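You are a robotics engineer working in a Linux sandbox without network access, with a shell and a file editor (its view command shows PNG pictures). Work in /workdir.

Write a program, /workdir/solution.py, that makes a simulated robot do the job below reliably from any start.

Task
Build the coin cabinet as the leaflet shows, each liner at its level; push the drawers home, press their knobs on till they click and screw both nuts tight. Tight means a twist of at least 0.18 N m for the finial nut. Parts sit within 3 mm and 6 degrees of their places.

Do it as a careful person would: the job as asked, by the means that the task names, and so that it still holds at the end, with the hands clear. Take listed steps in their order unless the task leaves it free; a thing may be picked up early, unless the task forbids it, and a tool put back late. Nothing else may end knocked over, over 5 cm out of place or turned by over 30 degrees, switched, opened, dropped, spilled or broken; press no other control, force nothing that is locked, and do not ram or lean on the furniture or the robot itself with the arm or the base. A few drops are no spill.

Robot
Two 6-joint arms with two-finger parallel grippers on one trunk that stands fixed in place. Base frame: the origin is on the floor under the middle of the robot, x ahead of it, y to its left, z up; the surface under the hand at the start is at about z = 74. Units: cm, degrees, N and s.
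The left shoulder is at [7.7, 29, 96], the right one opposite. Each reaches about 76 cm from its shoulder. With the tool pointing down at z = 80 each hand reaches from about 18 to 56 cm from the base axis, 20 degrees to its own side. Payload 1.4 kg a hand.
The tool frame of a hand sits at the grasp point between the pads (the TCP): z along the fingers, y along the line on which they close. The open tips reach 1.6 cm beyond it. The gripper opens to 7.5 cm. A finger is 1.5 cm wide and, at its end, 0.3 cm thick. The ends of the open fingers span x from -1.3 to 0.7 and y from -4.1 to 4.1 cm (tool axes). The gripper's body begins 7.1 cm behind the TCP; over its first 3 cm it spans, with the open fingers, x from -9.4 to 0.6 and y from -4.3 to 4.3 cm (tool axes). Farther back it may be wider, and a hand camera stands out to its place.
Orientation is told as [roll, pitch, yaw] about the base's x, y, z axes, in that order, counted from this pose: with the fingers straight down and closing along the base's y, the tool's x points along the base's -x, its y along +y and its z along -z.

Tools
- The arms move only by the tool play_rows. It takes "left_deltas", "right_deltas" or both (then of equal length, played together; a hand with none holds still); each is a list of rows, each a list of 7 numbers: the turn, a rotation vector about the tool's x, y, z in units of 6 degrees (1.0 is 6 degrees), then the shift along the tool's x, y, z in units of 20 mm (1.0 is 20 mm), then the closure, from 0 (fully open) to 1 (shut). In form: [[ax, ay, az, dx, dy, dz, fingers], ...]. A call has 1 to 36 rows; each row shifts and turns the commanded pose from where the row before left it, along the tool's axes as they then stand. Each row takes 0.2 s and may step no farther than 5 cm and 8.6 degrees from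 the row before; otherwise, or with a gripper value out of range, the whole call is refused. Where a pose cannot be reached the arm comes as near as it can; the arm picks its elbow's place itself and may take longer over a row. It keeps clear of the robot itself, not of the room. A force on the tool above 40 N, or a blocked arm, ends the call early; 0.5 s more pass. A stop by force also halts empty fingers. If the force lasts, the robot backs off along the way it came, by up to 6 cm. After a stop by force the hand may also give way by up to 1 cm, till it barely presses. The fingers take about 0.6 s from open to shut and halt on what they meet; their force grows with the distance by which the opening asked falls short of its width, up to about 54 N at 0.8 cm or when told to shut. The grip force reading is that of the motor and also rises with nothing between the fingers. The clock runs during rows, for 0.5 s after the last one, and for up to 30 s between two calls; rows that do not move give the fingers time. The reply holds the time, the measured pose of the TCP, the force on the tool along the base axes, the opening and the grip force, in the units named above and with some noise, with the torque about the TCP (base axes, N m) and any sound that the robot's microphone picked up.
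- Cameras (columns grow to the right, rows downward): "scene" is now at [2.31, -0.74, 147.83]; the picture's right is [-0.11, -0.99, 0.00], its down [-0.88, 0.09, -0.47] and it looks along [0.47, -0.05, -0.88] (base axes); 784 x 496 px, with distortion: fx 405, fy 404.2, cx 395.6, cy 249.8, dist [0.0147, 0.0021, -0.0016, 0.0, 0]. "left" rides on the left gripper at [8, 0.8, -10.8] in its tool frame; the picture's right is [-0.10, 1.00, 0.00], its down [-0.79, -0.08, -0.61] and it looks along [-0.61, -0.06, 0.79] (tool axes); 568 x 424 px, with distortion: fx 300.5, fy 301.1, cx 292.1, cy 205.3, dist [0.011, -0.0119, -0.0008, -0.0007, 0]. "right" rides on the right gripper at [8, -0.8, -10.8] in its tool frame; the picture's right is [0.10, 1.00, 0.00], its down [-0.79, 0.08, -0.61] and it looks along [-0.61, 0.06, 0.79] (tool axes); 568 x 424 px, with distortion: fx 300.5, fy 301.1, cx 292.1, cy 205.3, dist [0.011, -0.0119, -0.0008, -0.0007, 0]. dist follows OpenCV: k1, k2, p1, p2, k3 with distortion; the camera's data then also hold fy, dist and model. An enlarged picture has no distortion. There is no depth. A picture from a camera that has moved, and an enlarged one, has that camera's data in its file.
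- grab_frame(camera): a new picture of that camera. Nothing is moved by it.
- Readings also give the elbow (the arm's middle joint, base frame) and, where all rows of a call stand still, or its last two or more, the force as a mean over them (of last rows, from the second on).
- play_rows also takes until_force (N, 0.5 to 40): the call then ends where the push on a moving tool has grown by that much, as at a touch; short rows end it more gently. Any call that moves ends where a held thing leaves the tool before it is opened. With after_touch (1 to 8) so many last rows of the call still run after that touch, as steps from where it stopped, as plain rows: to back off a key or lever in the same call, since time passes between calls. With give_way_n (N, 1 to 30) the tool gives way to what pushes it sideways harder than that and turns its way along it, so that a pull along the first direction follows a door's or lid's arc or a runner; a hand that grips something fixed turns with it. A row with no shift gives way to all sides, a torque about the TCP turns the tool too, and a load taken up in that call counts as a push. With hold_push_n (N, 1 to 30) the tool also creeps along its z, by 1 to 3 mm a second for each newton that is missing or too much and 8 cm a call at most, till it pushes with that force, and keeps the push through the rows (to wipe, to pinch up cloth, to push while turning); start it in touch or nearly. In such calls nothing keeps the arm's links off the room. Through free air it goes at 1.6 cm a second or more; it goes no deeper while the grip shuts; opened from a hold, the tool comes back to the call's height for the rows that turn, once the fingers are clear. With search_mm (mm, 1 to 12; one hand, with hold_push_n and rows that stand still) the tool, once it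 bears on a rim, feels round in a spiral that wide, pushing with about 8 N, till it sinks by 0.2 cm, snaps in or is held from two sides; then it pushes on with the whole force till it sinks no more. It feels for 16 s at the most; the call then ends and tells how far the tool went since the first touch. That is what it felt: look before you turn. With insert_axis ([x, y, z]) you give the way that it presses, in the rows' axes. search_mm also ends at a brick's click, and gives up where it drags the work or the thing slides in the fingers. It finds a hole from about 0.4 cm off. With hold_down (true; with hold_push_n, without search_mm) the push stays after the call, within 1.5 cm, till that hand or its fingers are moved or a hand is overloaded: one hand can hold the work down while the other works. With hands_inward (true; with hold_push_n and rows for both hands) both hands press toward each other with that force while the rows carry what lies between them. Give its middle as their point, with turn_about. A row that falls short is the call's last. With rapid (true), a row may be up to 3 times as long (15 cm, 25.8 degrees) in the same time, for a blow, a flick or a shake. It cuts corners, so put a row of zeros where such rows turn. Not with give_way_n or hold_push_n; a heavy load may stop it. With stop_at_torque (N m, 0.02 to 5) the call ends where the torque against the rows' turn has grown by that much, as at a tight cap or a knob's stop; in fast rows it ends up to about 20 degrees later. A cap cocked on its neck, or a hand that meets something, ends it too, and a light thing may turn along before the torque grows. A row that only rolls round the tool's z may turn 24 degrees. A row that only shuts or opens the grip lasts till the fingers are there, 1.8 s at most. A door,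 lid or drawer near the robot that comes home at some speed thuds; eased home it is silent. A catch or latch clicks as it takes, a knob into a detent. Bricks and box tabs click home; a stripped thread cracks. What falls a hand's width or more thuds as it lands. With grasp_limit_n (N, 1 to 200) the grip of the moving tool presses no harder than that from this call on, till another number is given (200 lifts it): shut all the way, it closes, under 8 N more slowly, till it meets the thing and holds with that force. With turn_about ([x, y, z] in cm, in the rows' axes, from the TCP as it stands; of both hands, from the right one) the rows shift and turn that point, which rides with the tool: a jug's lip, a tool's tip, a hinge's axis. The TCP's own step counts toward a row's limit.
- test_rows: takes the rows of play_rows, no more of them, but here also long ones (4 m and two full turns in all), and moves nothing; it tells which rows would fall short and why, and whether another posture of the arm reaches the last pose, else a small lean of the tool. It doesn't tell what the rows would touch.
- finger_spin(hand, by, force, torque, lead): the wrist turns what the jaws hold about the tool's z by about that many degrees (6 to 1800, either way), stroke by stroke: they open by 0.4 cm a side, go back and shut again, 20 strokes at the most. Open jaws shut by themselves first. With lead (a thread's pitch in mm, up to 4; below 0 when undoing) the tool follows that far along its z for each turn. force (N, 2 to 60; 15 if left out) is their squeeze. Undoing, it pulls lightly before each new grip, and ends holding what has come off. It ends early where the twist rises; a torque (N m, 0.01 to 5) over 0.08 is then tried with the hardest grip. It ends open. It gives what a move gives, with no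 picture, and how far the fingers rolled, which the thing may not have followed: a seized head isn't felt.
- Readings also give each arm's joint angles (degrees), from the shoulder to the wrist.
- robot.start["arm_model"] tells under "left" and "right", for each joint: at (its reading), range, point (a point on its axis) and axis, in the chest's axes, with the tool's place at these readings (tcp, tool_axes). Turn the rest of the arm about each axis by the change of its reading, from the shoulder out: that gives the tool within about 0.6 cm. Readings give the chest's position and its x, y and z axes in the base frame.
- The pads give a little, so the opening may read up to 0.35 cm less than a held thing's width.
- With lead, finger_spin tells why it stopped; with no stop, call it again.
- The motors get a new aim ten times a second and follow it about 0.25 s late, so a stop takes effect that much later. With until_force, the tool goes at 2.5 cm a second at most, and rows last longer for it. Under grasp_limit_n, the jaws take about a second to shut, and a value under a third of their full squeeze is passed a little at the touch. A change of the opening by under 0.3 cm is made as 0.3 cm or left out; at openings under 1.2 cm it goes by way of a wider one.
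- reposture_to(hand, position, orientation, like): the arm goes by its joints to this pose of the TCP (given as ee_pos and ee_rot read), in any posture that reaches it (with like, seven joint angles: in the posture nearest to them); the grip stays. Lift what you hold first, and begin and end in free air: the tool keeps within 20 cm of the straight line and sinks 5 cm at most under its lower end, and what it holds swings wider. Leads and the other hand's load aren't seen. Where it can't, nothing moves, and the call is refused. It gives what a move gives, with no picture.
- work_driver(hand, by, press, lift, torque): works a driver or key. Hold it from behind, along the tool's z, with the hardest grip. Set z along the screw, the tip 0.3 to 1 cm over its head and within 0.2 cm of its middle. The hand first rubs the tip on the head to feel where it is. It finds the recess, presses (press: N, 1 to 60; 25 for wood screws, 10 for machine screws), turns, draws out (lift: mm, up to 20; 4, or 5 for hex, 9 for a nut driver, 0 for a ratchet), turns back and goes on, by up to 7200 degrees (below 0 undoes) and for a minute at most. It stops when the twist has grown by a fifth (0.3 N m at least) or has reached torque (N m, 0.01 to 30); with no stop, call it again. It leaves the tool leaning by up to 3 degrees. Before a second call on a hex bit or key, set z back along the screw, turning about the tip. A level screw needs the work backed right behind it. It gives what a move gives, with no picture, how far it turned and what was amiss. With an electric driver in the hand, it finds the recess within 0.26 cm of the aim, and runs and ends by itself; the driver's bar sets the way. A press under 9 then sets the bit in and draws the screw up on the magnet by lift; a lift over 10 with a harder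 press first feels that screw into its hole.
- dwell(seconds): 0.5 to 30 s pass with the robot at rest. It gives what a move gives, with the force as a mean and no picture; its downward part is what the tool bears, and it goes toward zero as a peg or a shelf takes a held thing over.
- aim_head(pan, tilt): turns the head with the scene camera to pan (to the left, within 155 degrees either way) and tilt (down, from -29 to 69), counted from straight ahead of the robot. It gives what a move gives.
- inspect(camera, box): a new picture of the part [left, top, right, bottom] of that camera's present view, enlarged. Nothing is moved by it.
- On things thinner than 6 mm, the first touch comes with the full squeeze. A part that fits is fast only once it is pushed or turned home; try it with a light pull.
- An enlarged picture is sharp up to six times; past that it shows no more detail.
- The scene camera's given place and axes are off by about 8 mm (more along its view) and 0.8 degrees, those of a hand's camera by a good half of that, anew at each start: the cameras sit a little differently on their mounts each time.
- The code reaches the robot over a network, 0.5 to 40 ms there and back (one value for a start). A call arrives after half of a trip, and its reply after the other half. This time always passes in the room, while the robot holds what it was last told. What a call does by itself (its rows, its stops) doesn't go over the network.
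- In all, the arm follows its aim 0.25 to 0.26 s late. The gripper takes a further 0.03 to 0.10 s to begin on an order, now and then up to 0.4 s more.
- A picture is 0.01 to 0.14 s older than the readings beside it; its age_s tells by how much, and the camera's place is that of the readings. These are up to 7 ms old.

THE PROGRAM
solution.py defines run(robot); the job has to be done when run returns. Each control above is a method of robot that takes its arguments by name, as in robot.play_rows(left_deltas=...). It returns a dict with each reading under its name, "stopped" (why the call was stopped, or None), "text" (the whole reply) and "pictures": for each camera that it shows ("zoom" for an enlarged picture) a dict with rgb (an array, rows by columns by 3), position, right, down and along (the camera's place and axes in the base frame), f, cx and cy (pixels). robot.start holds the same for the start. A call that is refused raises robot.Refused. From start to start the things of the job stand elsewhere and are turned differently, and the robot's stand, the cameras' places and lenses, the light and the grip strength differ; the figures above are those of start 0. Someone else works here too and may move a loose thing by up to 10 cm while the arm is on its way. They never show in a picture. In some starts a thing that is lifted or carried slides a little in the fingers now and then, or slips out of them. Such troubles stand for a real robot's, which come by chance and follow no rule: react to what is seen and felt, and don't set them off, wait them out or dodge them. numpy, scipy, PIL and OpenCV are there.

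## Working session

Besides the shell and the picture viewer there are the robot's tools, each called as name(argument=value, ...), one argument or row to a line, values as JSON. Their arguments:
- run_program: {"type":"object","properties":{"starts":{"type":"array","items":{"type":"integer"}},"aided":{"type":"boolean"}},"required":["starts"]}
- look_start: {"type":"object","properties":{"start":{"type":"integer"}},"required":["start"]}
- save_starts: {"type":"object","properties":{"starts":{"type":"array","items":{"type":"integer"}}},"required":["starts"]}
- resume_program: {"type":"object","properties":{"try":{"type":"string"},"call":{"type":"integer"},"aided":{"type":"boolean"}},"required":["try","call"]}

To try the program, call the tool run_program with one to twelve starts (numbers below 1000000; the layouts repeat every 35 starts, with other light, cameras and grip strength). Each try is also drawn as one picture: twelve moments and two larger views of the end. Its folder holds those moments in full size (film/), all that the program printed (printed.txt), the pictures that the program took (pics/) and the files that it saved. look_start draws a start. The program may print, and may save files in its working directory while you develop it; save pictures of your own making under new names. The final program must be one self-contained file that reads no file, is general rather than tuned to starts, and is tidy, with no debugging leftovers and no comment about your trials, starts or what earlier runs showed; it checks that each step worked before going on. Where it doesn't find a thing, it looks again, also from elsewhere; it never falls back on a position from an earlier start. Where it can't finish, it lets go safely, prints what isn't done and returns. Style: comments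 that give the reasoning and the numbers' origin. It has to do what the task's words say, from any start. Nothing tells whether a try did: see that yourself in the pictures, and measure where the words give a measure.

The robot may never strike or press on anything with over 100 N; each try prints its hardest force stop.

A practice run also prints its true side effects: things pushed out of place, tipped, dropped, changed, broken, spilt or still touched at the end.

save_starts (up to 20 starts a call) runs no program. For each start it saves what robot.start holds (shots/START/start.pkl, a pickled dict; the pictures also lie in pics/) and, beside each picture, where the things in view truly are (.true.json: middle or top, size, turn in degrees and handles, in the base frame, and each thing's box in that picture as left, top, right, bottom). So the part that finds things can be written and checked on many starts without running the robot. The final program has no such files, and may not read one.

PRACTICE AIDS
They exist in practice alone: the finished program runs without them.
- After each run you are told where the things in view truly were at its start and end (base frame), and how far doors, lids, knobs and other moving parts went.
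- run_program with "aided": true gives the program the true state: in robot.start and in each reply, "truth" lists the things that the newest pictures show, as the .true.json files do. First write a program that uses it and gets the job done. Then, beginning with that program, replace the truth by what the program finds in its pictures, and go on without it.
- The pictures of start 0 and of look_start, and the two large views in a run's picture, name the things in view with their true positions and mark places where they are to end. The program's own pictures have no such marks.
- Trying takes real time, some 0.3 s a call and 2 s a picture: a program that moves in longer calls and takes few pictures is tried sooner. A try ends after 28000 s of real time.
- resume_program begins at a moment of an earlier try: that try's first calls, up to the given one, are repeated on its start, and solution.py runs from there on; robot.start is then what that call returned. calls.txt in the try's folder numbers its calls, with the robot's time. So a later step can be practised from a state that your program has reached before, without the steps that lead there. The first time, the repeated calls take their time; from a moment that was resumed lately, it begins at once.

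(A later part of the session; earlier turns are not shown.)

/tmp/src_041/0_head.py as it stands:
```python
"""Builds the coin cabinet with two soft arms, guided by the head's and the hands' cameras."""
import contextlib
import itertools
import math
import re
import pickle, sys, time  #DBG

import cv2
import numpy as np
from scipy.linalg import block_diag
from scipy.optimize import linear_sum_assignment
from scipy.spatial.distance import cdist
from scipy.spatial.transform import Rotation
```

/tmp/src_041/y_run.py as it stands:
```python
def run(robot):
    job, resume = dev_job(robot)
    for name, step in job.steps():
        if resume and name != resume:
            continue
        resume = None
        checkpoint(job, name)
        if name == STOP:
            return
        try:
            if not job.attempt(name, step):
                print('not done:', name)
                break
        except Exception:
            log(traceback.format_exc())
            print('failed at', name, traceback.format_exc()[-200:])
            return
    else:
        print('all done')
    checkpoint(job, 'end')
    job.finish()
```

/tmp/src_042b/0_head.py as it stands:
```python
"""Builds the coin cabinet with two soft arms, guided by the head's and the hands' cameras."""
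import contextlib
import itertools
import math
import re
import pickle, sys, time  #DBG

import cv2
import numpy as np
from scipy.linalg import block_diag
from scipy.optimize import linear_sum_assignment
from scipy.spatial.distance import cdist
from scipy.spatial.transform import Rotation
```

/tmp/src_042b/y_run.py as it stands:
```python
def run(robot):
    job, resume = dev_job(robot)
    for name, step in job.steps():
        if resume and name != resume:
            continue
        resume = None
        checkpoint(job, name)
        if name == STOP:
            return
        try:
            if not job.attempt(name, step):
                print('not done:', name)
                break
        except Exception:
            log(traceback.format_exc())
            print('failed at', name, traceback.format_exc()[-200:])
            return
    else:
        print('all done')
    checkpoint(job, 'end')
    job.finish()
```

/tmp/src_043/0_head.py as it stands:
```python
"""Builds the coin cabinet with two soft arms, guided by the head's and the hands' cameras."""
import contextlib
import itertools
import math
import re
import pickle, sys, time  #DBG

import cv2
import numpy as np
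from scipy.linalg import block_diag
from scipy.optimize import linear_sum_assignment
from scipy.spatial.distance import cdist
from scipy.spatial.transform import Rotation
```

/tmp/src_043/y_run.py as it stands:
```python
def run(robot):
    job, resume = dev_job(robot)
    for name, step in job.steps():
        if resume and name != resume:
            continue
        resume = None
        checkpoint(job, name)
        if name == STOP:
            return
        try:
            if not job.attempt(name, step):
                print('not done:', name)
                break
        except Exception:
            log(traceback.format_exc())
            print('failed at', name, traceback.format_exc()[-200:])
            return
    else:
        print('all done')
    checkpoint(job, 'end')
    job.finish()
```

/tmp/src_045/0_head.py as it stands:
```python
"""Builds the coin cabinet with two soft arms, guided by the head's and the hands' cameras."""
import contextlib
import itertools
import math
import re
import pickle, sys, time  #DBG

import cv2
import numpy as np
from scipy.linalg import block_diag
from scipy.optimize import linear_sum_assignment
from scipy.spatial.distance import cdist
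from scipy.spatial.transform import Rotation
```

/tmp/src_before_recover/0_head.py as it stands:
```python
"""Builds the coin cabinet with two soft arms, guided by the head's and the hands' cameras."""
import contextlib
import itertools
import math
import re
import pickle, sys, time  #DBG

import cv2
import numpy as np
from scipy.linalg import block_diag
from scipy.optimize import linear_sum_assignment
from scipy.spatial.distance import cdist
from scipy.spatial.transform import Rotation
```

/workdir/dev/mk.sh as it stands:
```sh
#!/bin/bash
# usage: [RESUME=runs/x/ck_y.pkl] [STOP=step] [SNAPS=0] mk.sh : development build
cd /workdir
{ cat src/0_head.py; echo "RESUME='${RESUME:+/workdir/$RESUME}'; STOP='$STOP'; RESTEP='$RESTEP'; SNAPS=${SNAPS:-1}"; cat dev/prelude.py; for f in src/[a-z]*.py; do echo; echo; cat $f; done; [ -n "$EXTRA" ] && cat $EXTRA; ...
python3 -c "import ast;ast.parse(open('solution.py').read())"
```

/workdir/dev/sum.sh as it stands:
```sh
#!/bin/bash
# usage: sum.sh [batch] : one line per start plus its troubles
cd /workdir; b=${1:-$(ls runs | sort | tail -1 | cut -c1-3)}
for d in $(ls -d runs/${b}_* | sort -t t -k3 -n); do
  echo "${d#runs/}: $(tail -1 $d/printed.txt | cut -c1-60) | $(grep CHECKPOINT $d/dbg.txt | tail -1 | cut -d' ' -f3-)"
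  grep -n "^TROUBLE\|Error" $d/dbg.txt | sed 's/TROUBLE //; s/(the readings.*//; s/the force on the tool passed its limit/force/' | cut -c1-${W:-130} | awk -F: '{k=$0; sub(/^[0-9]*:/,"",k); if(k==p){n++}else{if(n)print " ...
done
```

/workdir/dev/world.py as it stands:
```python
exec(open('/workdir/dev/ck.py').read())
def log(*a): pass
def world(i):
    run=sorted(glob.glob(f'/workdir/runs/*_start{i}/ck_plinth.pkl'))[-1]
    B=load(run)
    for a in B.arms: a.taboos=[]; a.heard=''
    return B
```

```bash
cd /workdir; cat dev/t14.py; echo ------; cat dev/t16.py; echo -----; cat dev/dry.sh; cat dev/ck.py
```

```text
exec(open('/workdir/dev/ck.py').read())
J=load('runs/045_start33/ck_liner_1.pkl')
for a in J.arms: a.taboos=[]
liner=J.liners['green']
for p in J.parts: print(p.name,p.found,p.world[:3,3].round(1),round(yaw_of(p.world)))
print(J.between[:3,3], J.fixtures['leaflet'].T[:3,3])
for d in J.drawers:
    seat=Seat(lambda: d.world @ pose(LINER_SEAT), {d: NUDGED}, (DRAWER_WALL - LINER_SEAT[2],), air=1.45, aside=0.35 * EX)
    print(d.name, seat.where()[:3,3])
    for a in J.arms: why(J,a,seat.stops('green'),J.grips['green'],J.obstacles(liner),2)
    m=J.plan(liner,seat.stops('green'),lambda:J.spots(liner)); print(m and (m.arm.name,m.score,m.end.T[:3,3]))
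sp=J.spots(liner); print(len(sp), sorted({tuple(s.T[:2,3].round()) for s in sp}))
------
import sys; sys.argv=['x','-v']
src=open('/workdir/dev/rs.py').read().split("if __name__")[0]; exec(src)
log=lambda *a: print(*a) if 'brass' in str(a[0]) or 'knob' in str(a) else None
J=replay('045_start32'); ov=Overview(J.ov.views)
level=TABLE_Z+1.6
c=ov.from_above(level); m=ov.brass(level,[])
im=np.clip((c[...,2]+2.5)*90,0,255).astype(np.uint8)
i,j=cell_of((20,-45.7)).astype(int)
A=np.hstack([im[:250,:400],(m[:250,:400]*255).astype(np.uint8)])
cv2.imwrite('v/a.jpg',cv2.resize(A[::-1,::-1],None,fx=1.5,fy=1.5))
print([v.shows(v.project(np.array([[20,-45.7,75]]))[0]) for v in ov.views])
-----
#!/bin/bash
cd /workdir; a=(); b=(); for i in "$@"; do if ((i%2)); then a+=($i); else b+=($i); fi; done
export OMP_NUM_THREADS=1 OPENBLAS_NUM_THREADS=1
python3 dev/b1.py ${a[@]} > v/o1.txt 2>&1 & python3 dev/b1.py ${b[@]} > v/o2.txt 2>&1; wait; cat v/o1.txt v/o2.txt | sort -n | grep -v "^ " | tail -40
# offline: load a checkpoint.  usage: exec(open('dev/ck.py').read()); J=load('runs/..../ck_x.pkl')
import glob,os,sys
exec(open('/workdir/src/0_head.py').read())
RESUME='';STOP='';SNAPS=0
os.makedirs('/tmp/ck',exist_ok=True); os.chdir('/tmp/ck')
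exec(open('/workdir/dev/prelude.py').read()); os.chdir('/workdir')
for f in sorted(glob.glob('/workdir/src/[a-z]*.py')): exec(compile(open(f).read(),f,'exec'))
def log(*a): print(*a)
class _R: calls=0
def load(p):
    job,_=_U(open(p,'rb')).load(); job.grips=grip_table(); 'wall' in job.fixtures and setattr(job.fixtures['wall'],'shape',slab(both(70),(-60,-34.5),(0,100))); job.false_leads=getattr(job,'false_leads',[]); return job
def look(p):
    job,(arms,views,focus)=_U(open(p,'rb')).load(); job.false_leads=getattr(job,'false_leads',[]); return job,arms,views,focus
def show(views,bodies,things,sc=1,name='a'):
    ims=[_draw(v,bodies,things) for v in views]; h=max(i.shape[0] for i in ims)
    cv2.imwrite(f'/workdir/v/{name}.jpg',cv2.resize(np.hstack([np.pad(i,((0,h-i.shape[0]),(0,0),(0,0))) for i in ims]),None,fx=sc,fy=sc,interpolation=cv2.INTER_AREA),[1,92])
D=np.array((1,1,1,57.3,57.3,57.3))
import json
def pic(path):
    d=json.load(open(path[:-4]+'.json')); d=d.get('camera',d) if isinstance(d.get('camera'),dict) else d
    d['rgb']=cv2.imread(path)[...,::-1].copy(); return d
def pics(run,kind=''): return sorted(glob.glob(f'/workdir/runs/{run}/pics/*{kind}.png'),key=lambda f:int(os.path.basename(f).split('_')[0]))
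def why(J,a,stops,G,bodies,N=6):
    s0=ease(a,stops,G); s1=ease(a,stops,G,bodies); print(a.name,'joints ok',np.isfinite(s0).sum(),'%.1f'%s0.max(),'room ok',np.isfinite(s1).sum(),'%.1f'%s1.max()); out=[]
    for i,j in np.array(np.unravel_index(np.argsort(-s0.ravel())[:150],s0.shape)).T:
        if np.isfinite(s0[i,j]):
            T=stops[i].T@G[j].T; Ts=[drawn_back(T,G[j].back*k) for k in (0,.5,1)]+[shifted(T,stops[i].out*k) for k in (.5,1)]; q=a.backward(np.array(Ts))[0]
            out.append((a.room(q,bodies,G[j].width+.8,wary=False).min(),i,j,q,T))
    for room,i,j,q,T in sorted(out,key=lambda e:-e[0])[:N]:
        tr=clearance(placed(GUARD_BALLS,a.forward(q)[1]),GUARD_BALLS[:,3],[TRUNK]).min()
        k=TRUNK.shape; TRUNK.shape=slab((0,1),(0,1),(0,1))
        r={b.name:round(float(a.room(q,[b],G[j].width+.8,wary=False).min()),2) for b in bodies}; TRUNK.shape=k
        print('  ',round(s0[i,j],1),'g%d'%j,'z',T[:3,2],'x',T[:3,0],'trunk %.2f'%tr,q[0].round(),{k:v for k,v in r.items() if v<0.2})
def kseat(J,i):
    d=J.drawers[i]; return Seat(lambda: d.world @ pose((0, 0, KNOB_HOLE), rot(EY, -90)),{}, (PIN_LENGTH,), air=0.6)
def snaps(run,a,b):
    L=open(f'/workdir/runs/{run}/dbg.txt').read().split('=== CHECKPOINT '); import re as _re
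    on=False; out=[]
    for blk in L:
        if blk.startswith(b+' call'): break
        on=on or blk.startswith(a+' call')
        if on: out+=[int(x) for x in _re.findall(r'look #(\d+)',blk)]
    return out
def redo(run,n):
    global log,snap,dump
    J,arms,views,focus=look(f'/workdir/runs/{run}/s/{n:03d}.pkl'); J.views=views; k=log; log=lambda *a:None
    J.ok=J.measure(arms,focus); log=k; return J,arms,views,focus
def rectify(v,T,ys,zs,ppc=50):
    Y,Z=np.meshgrid(np.arange(ys[1],ys[0],-1/ppc),np.arange(zs[1],zs[0],-1/ppc)); px=v.project(at(T,np.dstack([0*Y,Y,Z])))[0]
    return v.sample(v.rgb,px)[...,::-1]
```

```bash
cd /workdir; dev/mk.sh; time python3 dev/t14.py 2>&1 | tail -20
```

```text
left joints ok 26 -0.0 room ok 24 -0.1
   -1.5 g1 z [ 0.01 -0.71 -0.71] x [-0.01  0.71 -0.71] trunk 1.30 [ 18.  35. 115.  46. -47. 110.] {}
   -1.5 g14 z [ 0.01 -0.71 -0.71] x [-0.01  0.71 -0.71] trunk 1.30 [ 18.  35. 115.  46. -47. 110.] {}
right joints ok 0 -inf room ok 0 -inf
('right', np.float64(-3.793839597301619), array([29.77, -6.07, 74.  ]))
drawer 3 [49.31 14.99 75.33]
left joints ok 20 -0.0 room ok 18 -0.0
   -0.0 g14 z [ 0.01 -0.71 -0.71] x [-0.01  0.71 -0.71] trunk 1.30 [ -6.  49.  87.  36. -48.  77.] {}
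   -0.0 g1 z [ 0.01 -0.71 -0.71] x [-0.01  0.71 -0.71] trunk 1.30 [ -6.  49.  87.  36. -48.  77.] {}
right joints ok 2 -1.3 room ok 0 -inf
   -1.3 g14 z [-0.01  0.71 -0.71] x [ 0.01 -0.71 -0.71] trunk 1.30 [ 40.  75.  36.  35.  33. -39.] {'left side': -2.68, 'back': -1.8}
   -1.3 g1 z [-0.01  0.71 -0.71] x [ 0.01 -0.71 -0.71] trunk 1.30 [ 40.  75.  36.  35.  33. -39.] {'left side': -2.68, 'back': -1.8}
('right', np.float64(-3.815830212570086), array([29.77, -6.07, 74.  ]))
drawer 4 [49.29 30.1  75.38]
left joints ok 28 -0.0 room ok 26 -0.1
   -0.4 g1 z [ 0.01 -0.71 -0.71] x [-0.01  0.71 -0.71] trunk 1.30 [ 14.  55.  75.  62. -48. 105.] {}
   -0.4 g14 z [ 0.01 -0.71 -0.71] x [-0.01  0.71 -0.71] trunk 1.30 [ 14.  55.  75.  62. -48. 105.] {}
right joints ok 0 -inf room ok 0 -inf
('right', np.float64(-3.795449900709147), array([29.77, -6.07, 74.  ]))
128 [(np.float64(30.0), np.float64(-62.0)), (np.float64(30.0), np.float64(-58.0)), (np.float64(30.0), np.float64(-10.0)), (np.float64(30.0), np.float64(-6.0)), (np.float64(30.0), np.float64(-2.0)), (np.float64(32.0), np.float64(-62.0)), (np.float64(32.0), np.float64(-58.0)), (np.float64(32.0), np.float64(-2.0)), (np.float64(32.0), np.float64(2.0)), (np.float64(36.0), np.float64(-62.0)), (np.float64(36.0), np.float64(-58.0)), (np.float64(40.0), np.float64(-62.0)), (np.float64(40.0), np.float64(-58.0)), (np.float64(44.0), np.float64(-62.0)), (np.float64(44.0), np.float64(-58.0)), (np.float64(48.0), np.float64(-62.0)), (np.float64(52.0), np.float64(-62.0)), (np.float64(56.0), np.float64(-62.0)), (np.float64(60.0), np.float64(-62.0)), (np.float64(60.0), np.float64(-58.0)), (np.float64(60.0), np.float64(-10.0)), (np.float64(60.0), np.float64(-6.0)), (np.float64(60.0), np.float64(-2.0)), (np.float64(60.0), np.float64(2.0)), (np.float64(64.0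), np.float64(-62.0)), (np.float64(64.0), np.float64(-58.0))]
real	0m5.624s
user	0m5.623s
sys	0m0.248s
```

```bash
cd /workdir; time python3 dev/rs.py 045_start32 045_start28 045_start34 2>&1 | tail -20; cat dev/b1.py | head -50; dev/sum.sh 045 | cut -c1-200 | tail -70
```

```text
045_start32 [ 38.1  -24.22] [ 0.03 56.56] -0.6 -0.6 [0.2, 0.1, 0.1, 0.0, 0.1, 0.0, 0.1] [np.float64(0.0), 0.1] missing [] [('n', 63, -35, 1), ('n', 47, -30, 1), ('k', 28, -41, 0), ('k', 24, -37, 1), ('k', 31, -35, 0), ('k', 20, -46, 0)] 17s
045_start28 [ 42.82 -29.99] [ 0.04 56.57] -0.1 -0.1 [0.1, 0.1, 0.1, 0.0, 0.1, 0.0, 0.1] [0.1, np.float64(0.0)] missing [] [('n', 54, -42, 1), ('n', 52, -34, 1), ('k', 36, -51, 0), ('k', 29, -43, 1), ('k', 49, -46, 0), ('k', 43, -40, 0)] 15s
045_start34 [ 48.56 -17.43] [ 0.1  56.57] 0.7 0.7 [0.1, 0.1, 0.1, 0.0, 0.1, 0.0, 0.1] [0.1, 0.1] missing [] [('n', 56, -29, -1), ('n', 59, -23, 1), ('k', 61, -36, 0), ('k', 35, -31, 1), ('k', 52, -29, 0), ('k', 40, -31, 1)] 18s
# dry planning of the whole job
exec(open('/workdir/dev/world.py').read())
G=grip_table()
def dry(B):
    B.grips=G; out=[]
    B.drawers.sort(key=lambda d:(round(at(inv(B.between),d.T[:3,3])[0]/8),d.T[1,3]))
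    def routes(p,m):
        a=m.arm; keep=p.T; r=''
        def tr(T):
            q=a.backward(T)[0]; cargo=up=None
            if a.held: cargo=skin(p,a.tool.T); up=p.T[:3,2] if p.kind=='drawer' else None
            w=a.route(q,B.obstacles(a.tool),m.grip.width+.8,cargo,up); put(T); return '!' if w is None else "'"*max(0,len(w)-4)
        def put(T): a.q=a.backward(T)[0]; a.tool.T=a.forward(a.q)[1]
        S=m.start.T@m.grip.T; E=m.end.T@m.grip.T
        r+=tr(drawn_back(S,m.grip.back)).replace('!','?'); put(shifted(S,m.start.out+.3*EZ)); p.parent=a.tool; p.T=inv(m.grip.T); a.held=p
        r+=tr(shifted(E,m.end.out*(1+.3/np.linalg.norm(m.end.out)))); a.held=p.parent=None; p.T=m.end.T; put(drawn_back(E,m.grip.back+.3))
        r+=tr(a.forward(PARK*(a.side,1,1,1,1,1))[1]).replace('!','%'); p.T=keep
        return r
    def draw(tray,panel):
        d=panel.T[0,3]-PANEL_X
        if d<1.5: return
        try: best_grip(B.arms,[Stop(panel.T,-EX*(d+1))],hooks(panel.kind),B.obstacles(panel))
        except Trouble: out.append('NO HOOK')
        with B.loaded(tray): tray.T=shifted(tray.T,-EX*d)
    def back(tray):
        d=apart(tray.T,B.homes[tray])[0]
        with B.loaded(tray): tray.T=B.homes[tray]
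        point = (14.38, 0, 2.3) if tray.kind == 'left tray' else (14.3, -5.6, 1.4)
        try: d>1.5 and best_grip(B.arms,[Stop(tray.T@pose(point)@pose((-.4,0,0)),-EX*(d+1))],pokes(),B.obstacles())
        except Trouble: out.append('NO POKE')
    def place(p,T,host): p.parent=None; p.T=T; p.attach(host)
    def go(p,seat,host,*a):
        r=p.name[:1].upper()+':'
        for _ in range(3):
            ends=seat.stops(p.kind); m=B.plan(p,ends,lambda:B.spots(p)) if p.found else None
            if m is None: r+='NONE'; break
            r+=f'{m.arm.name[0]}{-m.score:.1f}'+routes(p,m)
            if m.end in ends: break
            p.T=m.end.T; r+='>'
        out.append(r); p.found=True; place(p,shifted(seat.where(),-seat.sink*EZ),host)
    def aside(p,spots):
        m=B.plan(p,spots,list); out.append('aside '+(f'{m.arm.name[0]}{-m.score:.1f}' if m else 'NONE'))
        if m: p.T=m.end.T
    def push(body,point,seat,*a):
        try: best_grip(B.arms,[Stop(seat.pose(.4,pose(point)),seat.outward()*5)],pokes(),B.obstacles())
        except Trouble: out.append('NO PUSH')
    B.fit_part=go; B.draw_near=draw; B.put_back=back; B.set_aside=aside
    B.push_home=lambda d,z,click=False: push(d,(-KNOB_LENGTH*click,0,KNOB_HOLE),Seat(B.between_sides(DRAWER_FRONT,z),out=-EX))
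    def carry(goal,h):
        for arm in B.arms:
045_start23: not done: knob 4 | end call 1688 real 3111 t 2009.0
   722:drawer 3 the fingers missed the drawer 3 
   972:knob 1 the fingers missed the knob 2 
   1156:knob 3 the knob 3 is not found 
     +3
   1411:knob 3 no hand can bring the knob 3 to its place 
   1468:knob 4 no hand can bring the knob 3 to its place 
     +9
045_start24: all done | end call 1993 real 4022 t 2690.5
   897:liner 4 the orange liner or its place is not seen 
     +1
045_start25: all done | end call 2323 real 4750 t 3159.2
   930:knob 1 the knob 1 or its place is not seen 
     +1
   1008:knob 1 the knob 1 is not seen in its place 
   1179:knob 1 the knob 4 does not go in 
   1663:knob 3 the knob 2 does not go in 
     +1
045_start26: not done: knob 4 | end call 1818 real 3434 t 2269.1
   957:knob 3 the knob 2 is not seen in its place 
   1122:knob 4 the knob 1 is not found 
     +9
045_start27: all done | end call 1647 real 3398 t 2236.4
045_start28: all done | end call 1919 real 3842 t 2585.2
   1084:knob 2 the right arm fell short in row 2 (row 2: the arm would meet the robot's body; short by 0.7 cm and 0.0 degrees) 
   1452:nut 1 the nut 2 is not where or as it was 
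   1607:nut 2 the nut 1 is not where or as it was 
045_start29: not done: knob 2 | end call 1996 real 3886 t 2641.9
   390:liner 1 the green liner is not where or as it was 
   1110:knob 2 the knob 2 is not seen in its place 
   1264:knob 2 knob 2 does not click 
     +3
   1574:knob 2 the drawer 2 is not seen 
   1650:knob 2 knob 2 does not click 
     +3
045_start30: all done | end call 1889 real 3803 t 2522.0
   887:knob 1 the knob 4 is not where or as it was 
   1160:knob 2 the knob 1 does not go in 
   1677:check the right arm fell short in row 13 (row 13: joint 4 at its end (1 is at the shoulder); short by 3.6 cm and 1.0 degrees)
045_start31: all done | end call 1977 real 4062 t 2735.2
   1288:knob 4 the knob 3 does not go in 
045_start32: not done: knob 4 | end call 1915 real 3338 t 2324.0
   577:drawer 2 the left arm stopped in row 10 (left hand): the held thing left the tool; the commanded pose is now the measured one 
   1191:knob 4 the knob 4 is not found 
     +9
045_start33: not done: liner 1 | end call 564 real 699 t 572.1
   384:liner 1 no hand can bring the green liner to its place 
     +9
045_start34: all done | end call 2257 real 4556 t 3055.0
   1079:knob 2 the knob 4 does not go in 
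     +1
   1334:knob 2 the knob 4 is not where or as it was 
   1564:knob 4 the knob 4 is not where or as it was 
   1823:nut 1 the nut 1 is not where or as it was 
   1936:nut 2 the nut 2 is not seen in its place 
   2009:nut 2 the nut 2 is not where or as it was 
real	0m50.356s
user	1m8.076s
sys	0m2.442s
```

```bash
cd /workdir; grep CHECKPOINT runs/045_start29/dbg.txt | tail -8; ls runs/045_start29 | head -50; cat src/y_run.py; cat dev/final_run.py; RESUME=runs/045_start29/ck_knob_1.pkl STOP='top' dev/mk.sh
```

```text
=== CHECKPOINT drawer 3 call 786 real 1114 t 960.5
=== CHECKPOINT push 3 call 834 real 1216 t 1018.6
=== CHECKPOINT liner 4 call 863 real 1287 t 1061.2
=== CHECKPOINT drawer 4 call 936 real 1377 t 1146.1
=== CHECKPOINT push 4 call 985 real 1466 t 1204.9
=== CHECKPOINT knob 1 call 1001 real 1502 t 1228.3
=== CHECKPOINT knob 2 call 1059 real 1703 t 1309.5
=== CHECKPOINT end call 1996 real 3886 t 2641.9
calls.txt
ck_back.pkl
ck_drawer_1.pkl
ck_drawer_2.pkl
ck_drawer_3.pkl
ck_drawer_4.pkl
ck_end.pkl
ck_knob_1.pkl
ck_knob_2.pkl
ck_left_side.pkl
ck_left_tray_back.pkl
ck_left_tray_near.pkl
ck_liner_1.pkl
ck_liner_2.pkl
ck_liner_3.pkl
ck_liner_4.pkl
ck_plinth.pkl
ck_push_1.pkl
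ck_push_2.pkl
ck_push_3.pkl
ck_push_4.pkl
ck_right_side.pkl
ck_survey.pkl
ck_turn_cabinet.pkl
dbg.txt
film
film.png
pics
printed.txt
s
solution.py
def run(robot):
    job, resume = dev_job(robot)
    for name, step, needed in job.steps():
        if resume and name != resume:
            continue
        resume = None
        checkpoint(job, name)
        if name == STOP:
            return
        try:
            if not job.attempt(name, step) and needed:
                print('not done:', name)
                break
        except Exception:
            log(traceback.format_exc())
            print('failed at', name, traceback.format_exc()[-200:])
            return
    else:
        print('all done')
    checkpoint(job, 'end')
    job.finish()
def run(robot):
    job = Job(robot)
    steps = job.steps()
    for i, (name, step, needed) in enumerate(steps):
        if not job.attempt(name, step) and needed:
            print('Not done:', ', '.join(name for name, _, needed in steps[i:] if needed))
            break
    else:
        print('The cabinet is built.')
    job.finish()
```

resume_program(
  try="045_start29",
  call=1001,
)

```text
start 29: the program ran to its end; ended at 1567 s after 249 calls; force stops 0; side effects: none; picture: runs/046_start29/film.png
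truly, at the start (base frame, cm): cabinet plinth middle [58.3, 10.4, 82.0], turned -95.0 degrees; cabinet side middle [58.2, 46.0, 80.8], turned -180.0 degrees; cabinet side middle [58.2, 28.0, 80.8], turned -180.0 degrees; cabinet back middle [63.7, 37.0, 80.5], turned -90.0 degrees; coin drawer middle [37.3, 44.5, 75.9], turned -90.0 degrees; dime liner middle [47.1, -9.7, 75.7], turned -90.0 degrees; coin drawer middle [37.3, 29.5, 75.9], turned -90.0 degrees; cent liner middle [34.5, -5.4, 75.7], turned 56.0 degrees; coin drawer middle [49.7, 44.5, 75.9], turned -90.0 degrees; nickel liner middle [47.1, -22.7, 75.7], turned -90.0 degrees; coin drawer middle [49.7, 29.5, 75.9], turned -90.0 degrees; quarter liner middle [34.3, -23.8, 75.7], turned 42.0 degrees; cabinet top middle [59.3, -12.3, 76.8], turned -90.0 degrees; name board middle [63.7, -29.0, 76.8], turned -90.0 degrees; drawer knob middle [34.5, -32.7, 76.1], turned -90.0 degrees; drawer knob middle [39.7, -32.7, 76.1], turned -90.0 degrees
truly, at the end (base frame, cm): cabinet plinth middle [44.8, 8.9, 82.0], turned -100.0 degrees; cabinet side middle [45.9, 15.1, 81.4], turned -100.0 degrees; cabinet side middle [43.7, 2.8, 81.4], turned 80.0 degrees; cabinet back middle [49.5, 8.1, 81.5], turned 80.0 degrees; coin drawer middle [44.2, 9.1, 79.9], turned -100.0 degrees; dime liner middle [44.1, 9.0, 77.1], turned -100.0 degrees; coin drawer middle [44.0, 9.0, 76.9], turned -100.0 degrees; cent liner middle [44.2, 9.1, 80.1], turned 80.0 degrees; coin drawer middle [44.2, 9.1, 85.5], turned -100.0 degrees; nickel liner middle [44.2, 9.1, 82.9], turned 80.0 degrees; coin drawer middle [44.1, 9.1, 82.7], turned -100.0 degrees; quarter liner middle [44.4, 9.1, 85.7], turned 80.0 degrees; cabinet top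 middle [59.3, -12.3, 76.8], turned -90.0 degrees; name board middle [63.7, -29.0, 76.8], turned -90.0 degrees; drawer knob middle [38.7, 9.9, 77.0], turned -100.0 degrees; drawer knob middle [38.9, 10.1, 80.0], turned 80.0 degrees
```

```bash
cd /workdir; cat runs/046_start29/printed.txt; grep -v "step \|travel\|look #\|settle" runs/046_start29/dbg.txt | cut -c1-170 | head -120
```

```text
=== CHECKPOINT knob 1 call 1001 real 641 t None
cabinet 0.6976834395742392 2.3256360485555305
choose {0: np.float64(-1.405948915403047), 1: np.float64(-1.0545672788390585), 2: np.float64(-1.0656175282502938), 3: np.float64(-6.4771221253337075)}
TAKE knob 2 right score -1.1 tcp [0.96 0.   2.26] z [-0.64  0.   -0.77] x [-0.77  0.    0.64] to (array([38.92, 10.66, 76.86]), 164)
      knob 2 [ 0.09  0.05 -0.   -0.06  0.19  0.91] 0.85/29 0.98/92 0.94/30 | 87
 at grip, miss [ 0.   -0.01 -0.09 -0.09 -0.01  0.16] opening 3.60
 closed 1.63
PUT knob 2 right [38.92 10.66 76.86] 0
 watch left from [-6.8  22.46  4.32] sine 0.99 [np.float64(0.1), np.float64(0.68), np.float64(0.44)]
      plinth [-0.14 -0.    0.   -0.   -0.01 -0.07] 0.78/198 0.75/100 0.88/229 0.49/84 0.98/113 
      drawer 1 [ 0.06 -0.09  0.04 -0.12  0.   -1.47] 0.97/130 0.98/114 0.79/77 0.97/194 0.00/0 
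      knob 2 [ 0.18 -0.01 -0.02  0.41 -0.94  0.35] 0.90/19 0.97/57 0.94/15 0.89/56 0.00/0 | 89 86 93 77 87 89 82 95 73 85
  line up: miss 0.99 [-0.96 -0.01 -0.14 -0.43 -0.26  1.27]
      plinth [ 0.05 -0.06  0.    0.02 -0.03  0.02] 0.63/175 0.56/83 0.77/205 0.64/122 0.94/105 
      drawer 1 [ 0.02  0.1  -0.01 -0.13  0.1   0.04] 0.95/142 0.99/115 0.83/70 0.95/155 0.00/0 
      knob 2 [-0.02  0.    0.03  0.05 -0.18  0.04] 0.90/18 0.95/55 0.95/18 0.85/68 0.00/0 | 85 90 95 82 89 87 82 75 86
  line up: miss 0.16 [-0.13  0.02  0.07  0.02 -0.31  0.06]
      plinth [ 0.08  0.03  0.   -0.01 -0.01  0.12] 0.69/191 0.65/107 0.78/211 0.67/153 0.96/70 
      drawer 1 [ 0.03  0.    0.02  0.   -0.13 -0.03] 0.93/136 0.96/133 0.68/43 0.93/111 0.00/0 
      knob 2 [ 0.02 -0.01 -0.13 -0.02 -1.93 -0.02] 0.95/21 1.00/58 1.00/15 0.98/47 0.00/0 | 86 90 89 81 74 74 80 90 76 89
  pin: depth 0.51 astray 0.10 drawer out -0.10
   wiggle 0.60: 0.45 [ 0.26 -0.11  0.   -0.18 -0.23 -0.29] lag [-0.2  0.5 -0.1 -0.6 -0.9 -0.2] F [-2.1 -3.9  1.1]
   wiggle 0.60: 0.48 [ 0.14 -0.09 -0.   -0.17 -0.11  0.63] lag [-0.2  0.7 -0.6 -0.1 -1.1 -0.2] F [-2.2 -5.   0.7]
   wiggle 0.60: 0.33 [ 0.08 -0.17  0.   -0.49 -0.59 -1.87] lag [-0.2  0.5 -0.4 -0.4 -0.5 -0.3] F [-2.6 -4.1 -0.7]
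      plinth [0.05 0.02 0.   0.   0.02 0.01] 0.61/170 0.62/99 0.79/220 0.73/180 0.94/64 
      drawer 1 [-0.03 -0.05 -0.02  0.02 -0.2   0.02] 0.85/126 0.94/131 0.69/41 0.93/103 0.00/0 
      knob 2 [-0.11  0.01  0.1  -0.1  -1.96 -0.11] 1.00/21 1.00/60 0.92/12 0.98/44 0.00/0 | 91 95 71 75 89 75 82 88 78 91
  pin: depth 0.10 astray 0.04 drawer out -0.07
  press 2 [-0.02 -0.04 -0.05] [-5.8  0.3  2.5] 
  press 4 [ 0.01 -0.08 -0.13] [-6.   3.8  3.7] 
      REPLY play_rows None {'heard': 'snap'}
  press 6 [ 0.06 -0.09 -0.27] [-10.6  -4.8   1.1] snap
      plinth [-0.1   0.03  0.    0.   -0.    0.07] 0.73/201 0.57/29 0.88/245 0.57/77 0.96/79 
      drawer 1 [-0.14 -0.01  0.01 -0.23  0.24 -0.66] 0.82/168 0.62/49 0.69/70 0.94/160 0.00/0 
      knob 2 [ 0.19 -0.15 -0.06  0.   -0.04  0.61] 0.95/35 0.60/70 0.90/27 0.89/118 0.00/0 | 92 90 100 70 78 85 86 76 91 78
 placed knob 2 True off 0.12 [ 0.01 -0.08  0.04  0.83  0.19 -0.39]
push home 0.07636718462967451
=== CHECKPOINT knob 2 call 1071 real 764 t 1319.3
cabinet 0.7569589856327767 2.4739578505612756
choose {1: np.float64(-1.0320306037237752), 2: np.float64(-0.5703658553042507)}
TAKE knob 3 right score -0.6 tcp [0.89 0.   2.4 ] z [-0.57  0.   -0.82] x [-0.82  0.    0.57] to (array([38.97, 10.58, 79.89]), -100)
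      knob 3 [ 0.03 -0.11 -0.01 -0.33  0.07 -0.05] 1.00/34 0.97/91 0.98/40 | 89 100
 at grip, miss [-0.08  0.    0.02  0.29  0.06 -0.03] opening 3.60
 closed 1.63
PUT knob 3 right [38.97 10.58 79.89] 0
 watch left from [-6.8  22.46  4.32] sine 0.99 [np.float64(0.24), np.float64(0.56), np.float64(0.44)]
      plinth [-0.16 -0.05  0.    0.02 -0.01 -0.21] 0.77/218 0.68/13 0.83/275 0.72/94 0.87/187 
      drawer 2 [-0.11 -0.01  0.01 -0.04 -0.05 -0.42] 0.94/93 1.00/88 0.87/83 0.98/183 0.88/38 
      knob 3 [ 0.12 -0.   -0.13  0.15 -1.    0.11] 1.00/20 1.00/58 0.86/18 0.75/51 0.00/0 | 83 75 89 88 85 80 86 89
  line up: miss 0.34 [-0.32  0.04 -0.03 -0.5  -0.57  0.28]
      plinth [ 0.14  0.01  0.    0.    0.01 -0.01] 0.65/184 0.60/21 0.87/288 0.77/140 0.83/130 
      drawer 2 [ 0.06  0.08 -0.01 -0.01 -0.28 -0.33] 0.95/102 0.98/102 0.77/40 0.96/96 0.49/17 
      knob 3 [-0.    0.01 -0.   -0.13  0.   -0.09] 0.95/20 0.98/57 0.71/10 0.98/40 0.00/0 | 81 72 91 85 87 78 91 89
  pin: depth 0.09 astray 0.05 drawer out -0.09
  press 2 [ 0.    0.02 -0.08] [-8.6 -2.8  3.5] 
  press 4 [ 0.    0.01 -0.08] [-7.7 -2.   2.5] 
      REPLY play_rows None {'heard': 'snap'}
  press 6 [ 0.   -0.01 -0.22] [-8.4  0.2  4.9] snap
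      plinth [-0.07  0.04  0.    0.01  0.02  0.1 ] 0.79/222 0.00/0 0.85/282 0.00/0 0.76/150 
      drawer 2 [-0.04  0.07  0.02 -0.08  0.11 -0.54] 0.96/157 1.00/70 0.73/60 1.00/160 1.00/45 
      knob 3 [ 0.06 -0.04 -0.02 -0.    0.45  1.39] 1.00/34 1.00/94 0.90/27 0.92/122 0.00/0 | 93 84 83 90 84 75 72 79 87
 placed knob 3 True off 0.05 [-0.01 -0.01 -0.    1.36  0.42 -0.05]
push home -0.0002528786447655307
=== CHECKPOINT knob 3 call 1121 real 836 t 1387.9
cabinet 0.8436981056528295 2.3604978787688777
choose {2: np.float64(-1.0329256676654075), 3: np.float64(-6.112874496717983)}
TAKE knob 1 right score -1.0 tcp [0.96 0.   2.26] z [-0.64  0.   -0.77] x [-0.77  0.    0.64] to (array([38.89, 10.65, 82.69]), -100)
      knob 1 [-0.04 -0.04  0.06  0.01 -0.02 -0.65] 0.84/27 0.98/94 0.95/76 | 80 91 100 98 97 86
 at grip, miss [-0.05  0.04  0.07  0.08  0.17  0.22] opening 3.60
 closed 1.63
PUT knob 1 right [38.96 10.64 82.69] 0
 watch left from [-6.8  22.58 -3.63] sine 0.99 [np.float64(0.55), np.float64(0.46), np.float64(0.52)]
      plinth [0.01 0.01 0.   0.01 0.01 0.16] 0.84/227 0.00/0 0.81/256 0.00/0 0.88/107 
      drawer 3 [-0.1   0.    0.02  0.02 -0.05 -0.19] 0.91/117 1.00/114 0.76/87 0.94/222 0.09/2 
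      knob 1 [-0.05 -0.01  0.03  0.25 -0.71  0.21] 0.85/17 0.92/55 0.95/20 0.99/67 0.00/0 | 82 86 81 81 88 89 68 81
  line up: miss 0.23 [ 0.08 -0.05  0.2  -0.7  -0.09 -0.3 ]
      REPLY play_rows None {'heard': 'snap'}
      plinth [-0.08 -0.02  0.   -0.   -0.   -0.32] 0.91/197 0.00/0 0.80/254 0.00/0 0.77/86 
      drawer 3 [ 0.07  0.06  0.01 -0.04 -0.1  -0.05] 0.92/145 1.00/65 0.79/72 0.97/183 0.22/5 
      knob 1 [ 0.   -0.01 -0.02 -0.   -0.77 -0.17] 0.89/33 1.00/112 1.00/30 0.92/120 0.00/0 | 83 82 100 81 86 45 96 85 85 69
 placed knob 1 True off 0.05 [-0.   -0.    0.05 -0.24 -0.32  0.43]
push home -0.029961123837914272
=== CHECKPOINT knob 4 call 1159 real 890 t 1450.3
cabinet 0.8474539146536372 2.362269033195188
choose {3: np.float64(-6.112851325029197)}
TAKE knob 4 right score -6.1 tcp [1.6  0.   1.18] z [-0.87  0.   -0.5 ] x [-0.5   0.    0.87] to (array([ 36.59, -10.74,  75.7 ]), -30)
      knob 4 [ 0.14 -0.02 -0.04 -0.03 -0.15 -0.52] 0.95/39 0.88/114 0.00/0 | 90 98 93
 at grip, miss [-0.19 -0.05 -0.17 -0.11  0.4   0.11] opening 2.90
 closed 1.63
PUT knob 4 right [ 36.59 -10.74  75.7 ] 0
      knob 4 [-0.24  0.   -0.06  0.01  0.65  0.02] 1.00/23 1.00/64 0.00/0 | 80 92 93 100 82
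  line up: miss 0.80 [ 0.3  -0.07  0.73  0.59  0.24  0.26]
      knob 4 [-0.06 -0.29 -0.13 -0.3  -0.51  0.46] 0.74/23 0.67/78 0.00/0 | 81 92 100 98 93
 placed knob 4 True off 0.42 [-0.21 -0.25 -0.22  0.36 -0.81 -0.38]
TAKE knob 4 right score -0.8 tcp [0.96 0.   2.26] z [-0.64  0.   -0.77] x [-0.77  0.    0.64] to (array([38.96, 10.65, 85.5 ]), -100)
      knob 4 [-0.05  0.05 -0.11 -0.   -0.01  0.09] 0.90/28 0.70/62 0.00/0 | 83 76 100 91 100
   spot knob 4 [ 36.52 -10.98  75.6 ] 150 0.97 122 False
   spot knob 4 [ 36.58 -10.93  75.59] 179 0.65 83 False
   spot knob 4 [ 35.86 -10.21  75.63] -2 0.54 101 False
   spot knob 4 [ 36.01 -10.37  75.66] -171 0.42 80 False
   spot knob 4 [35.72 -9.83 75.66] -147 0.45 96 False
   spot knob 4 [35.46 -9.33 75.63] 54 0.3 49 False
   spot knob 4 [35.59 -9.22 75.67] 45 0.31 59 False
   spot knob 4 [35.37 -9.12 75.68] -105 0.31 68 False
   spot knob 4 [35.36 -9.99 75.68] -62 0.42 88 False
   spot knob 4 [35.29 -9.97 75.69] -67 0.43 91 False
   spot knob 4 [34.89 -9.97 75.6 ] -28 0.69 112 False
   spot knob 4 [ 34.91 -10.06  75.58] -26 0.7 106 False
   spot knob 4 [ 34.88 -10.02  75.6 ] -37 0.78 127 False
   spot knob 4 [ 34.65 -10.47  75.62] -13 0.45 91 False
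   spot knob 4 [ 34.76 -10.64  75.6 ] -11 0.41 82 False
   spot knob 4 [ 34.35 -10.9   75.67] 44 0.46 102 False
   spot knob 4 [ 34.47 -11.01  75.65] 42 0.47 93 False
   spot knob 4 [ 34.62 -11.01  75.62] 68 0.38 73 False
   spot knob 4 [ 35.28 -11.29  75.66] 54 0.31 56 False
   spot knob 4 [ 35.34 -11.34  75.64] 99 0.45 96 False
   spot knob 4 [ 35.6  -10.73  75.61] 129 0.4 75 False
   spot knob 4 [ 36.   -11.23  75.64] 133 0.54 86 False
   spot knob 4 [ 36.53 -10.97  75.6 ] 157 0.97 124 False
   spot knob 4 [ 36.52 -10.98  75.6 ] 150 0.98 121 False
```

```bash
cd /workdir; dev/mk.sh; cp -r src /tmp/src_047; df -h /workdir | tail -1; du -sh runs
```

```text
/dev/vda        252G   16G   66G  19% /
14G	runs
```

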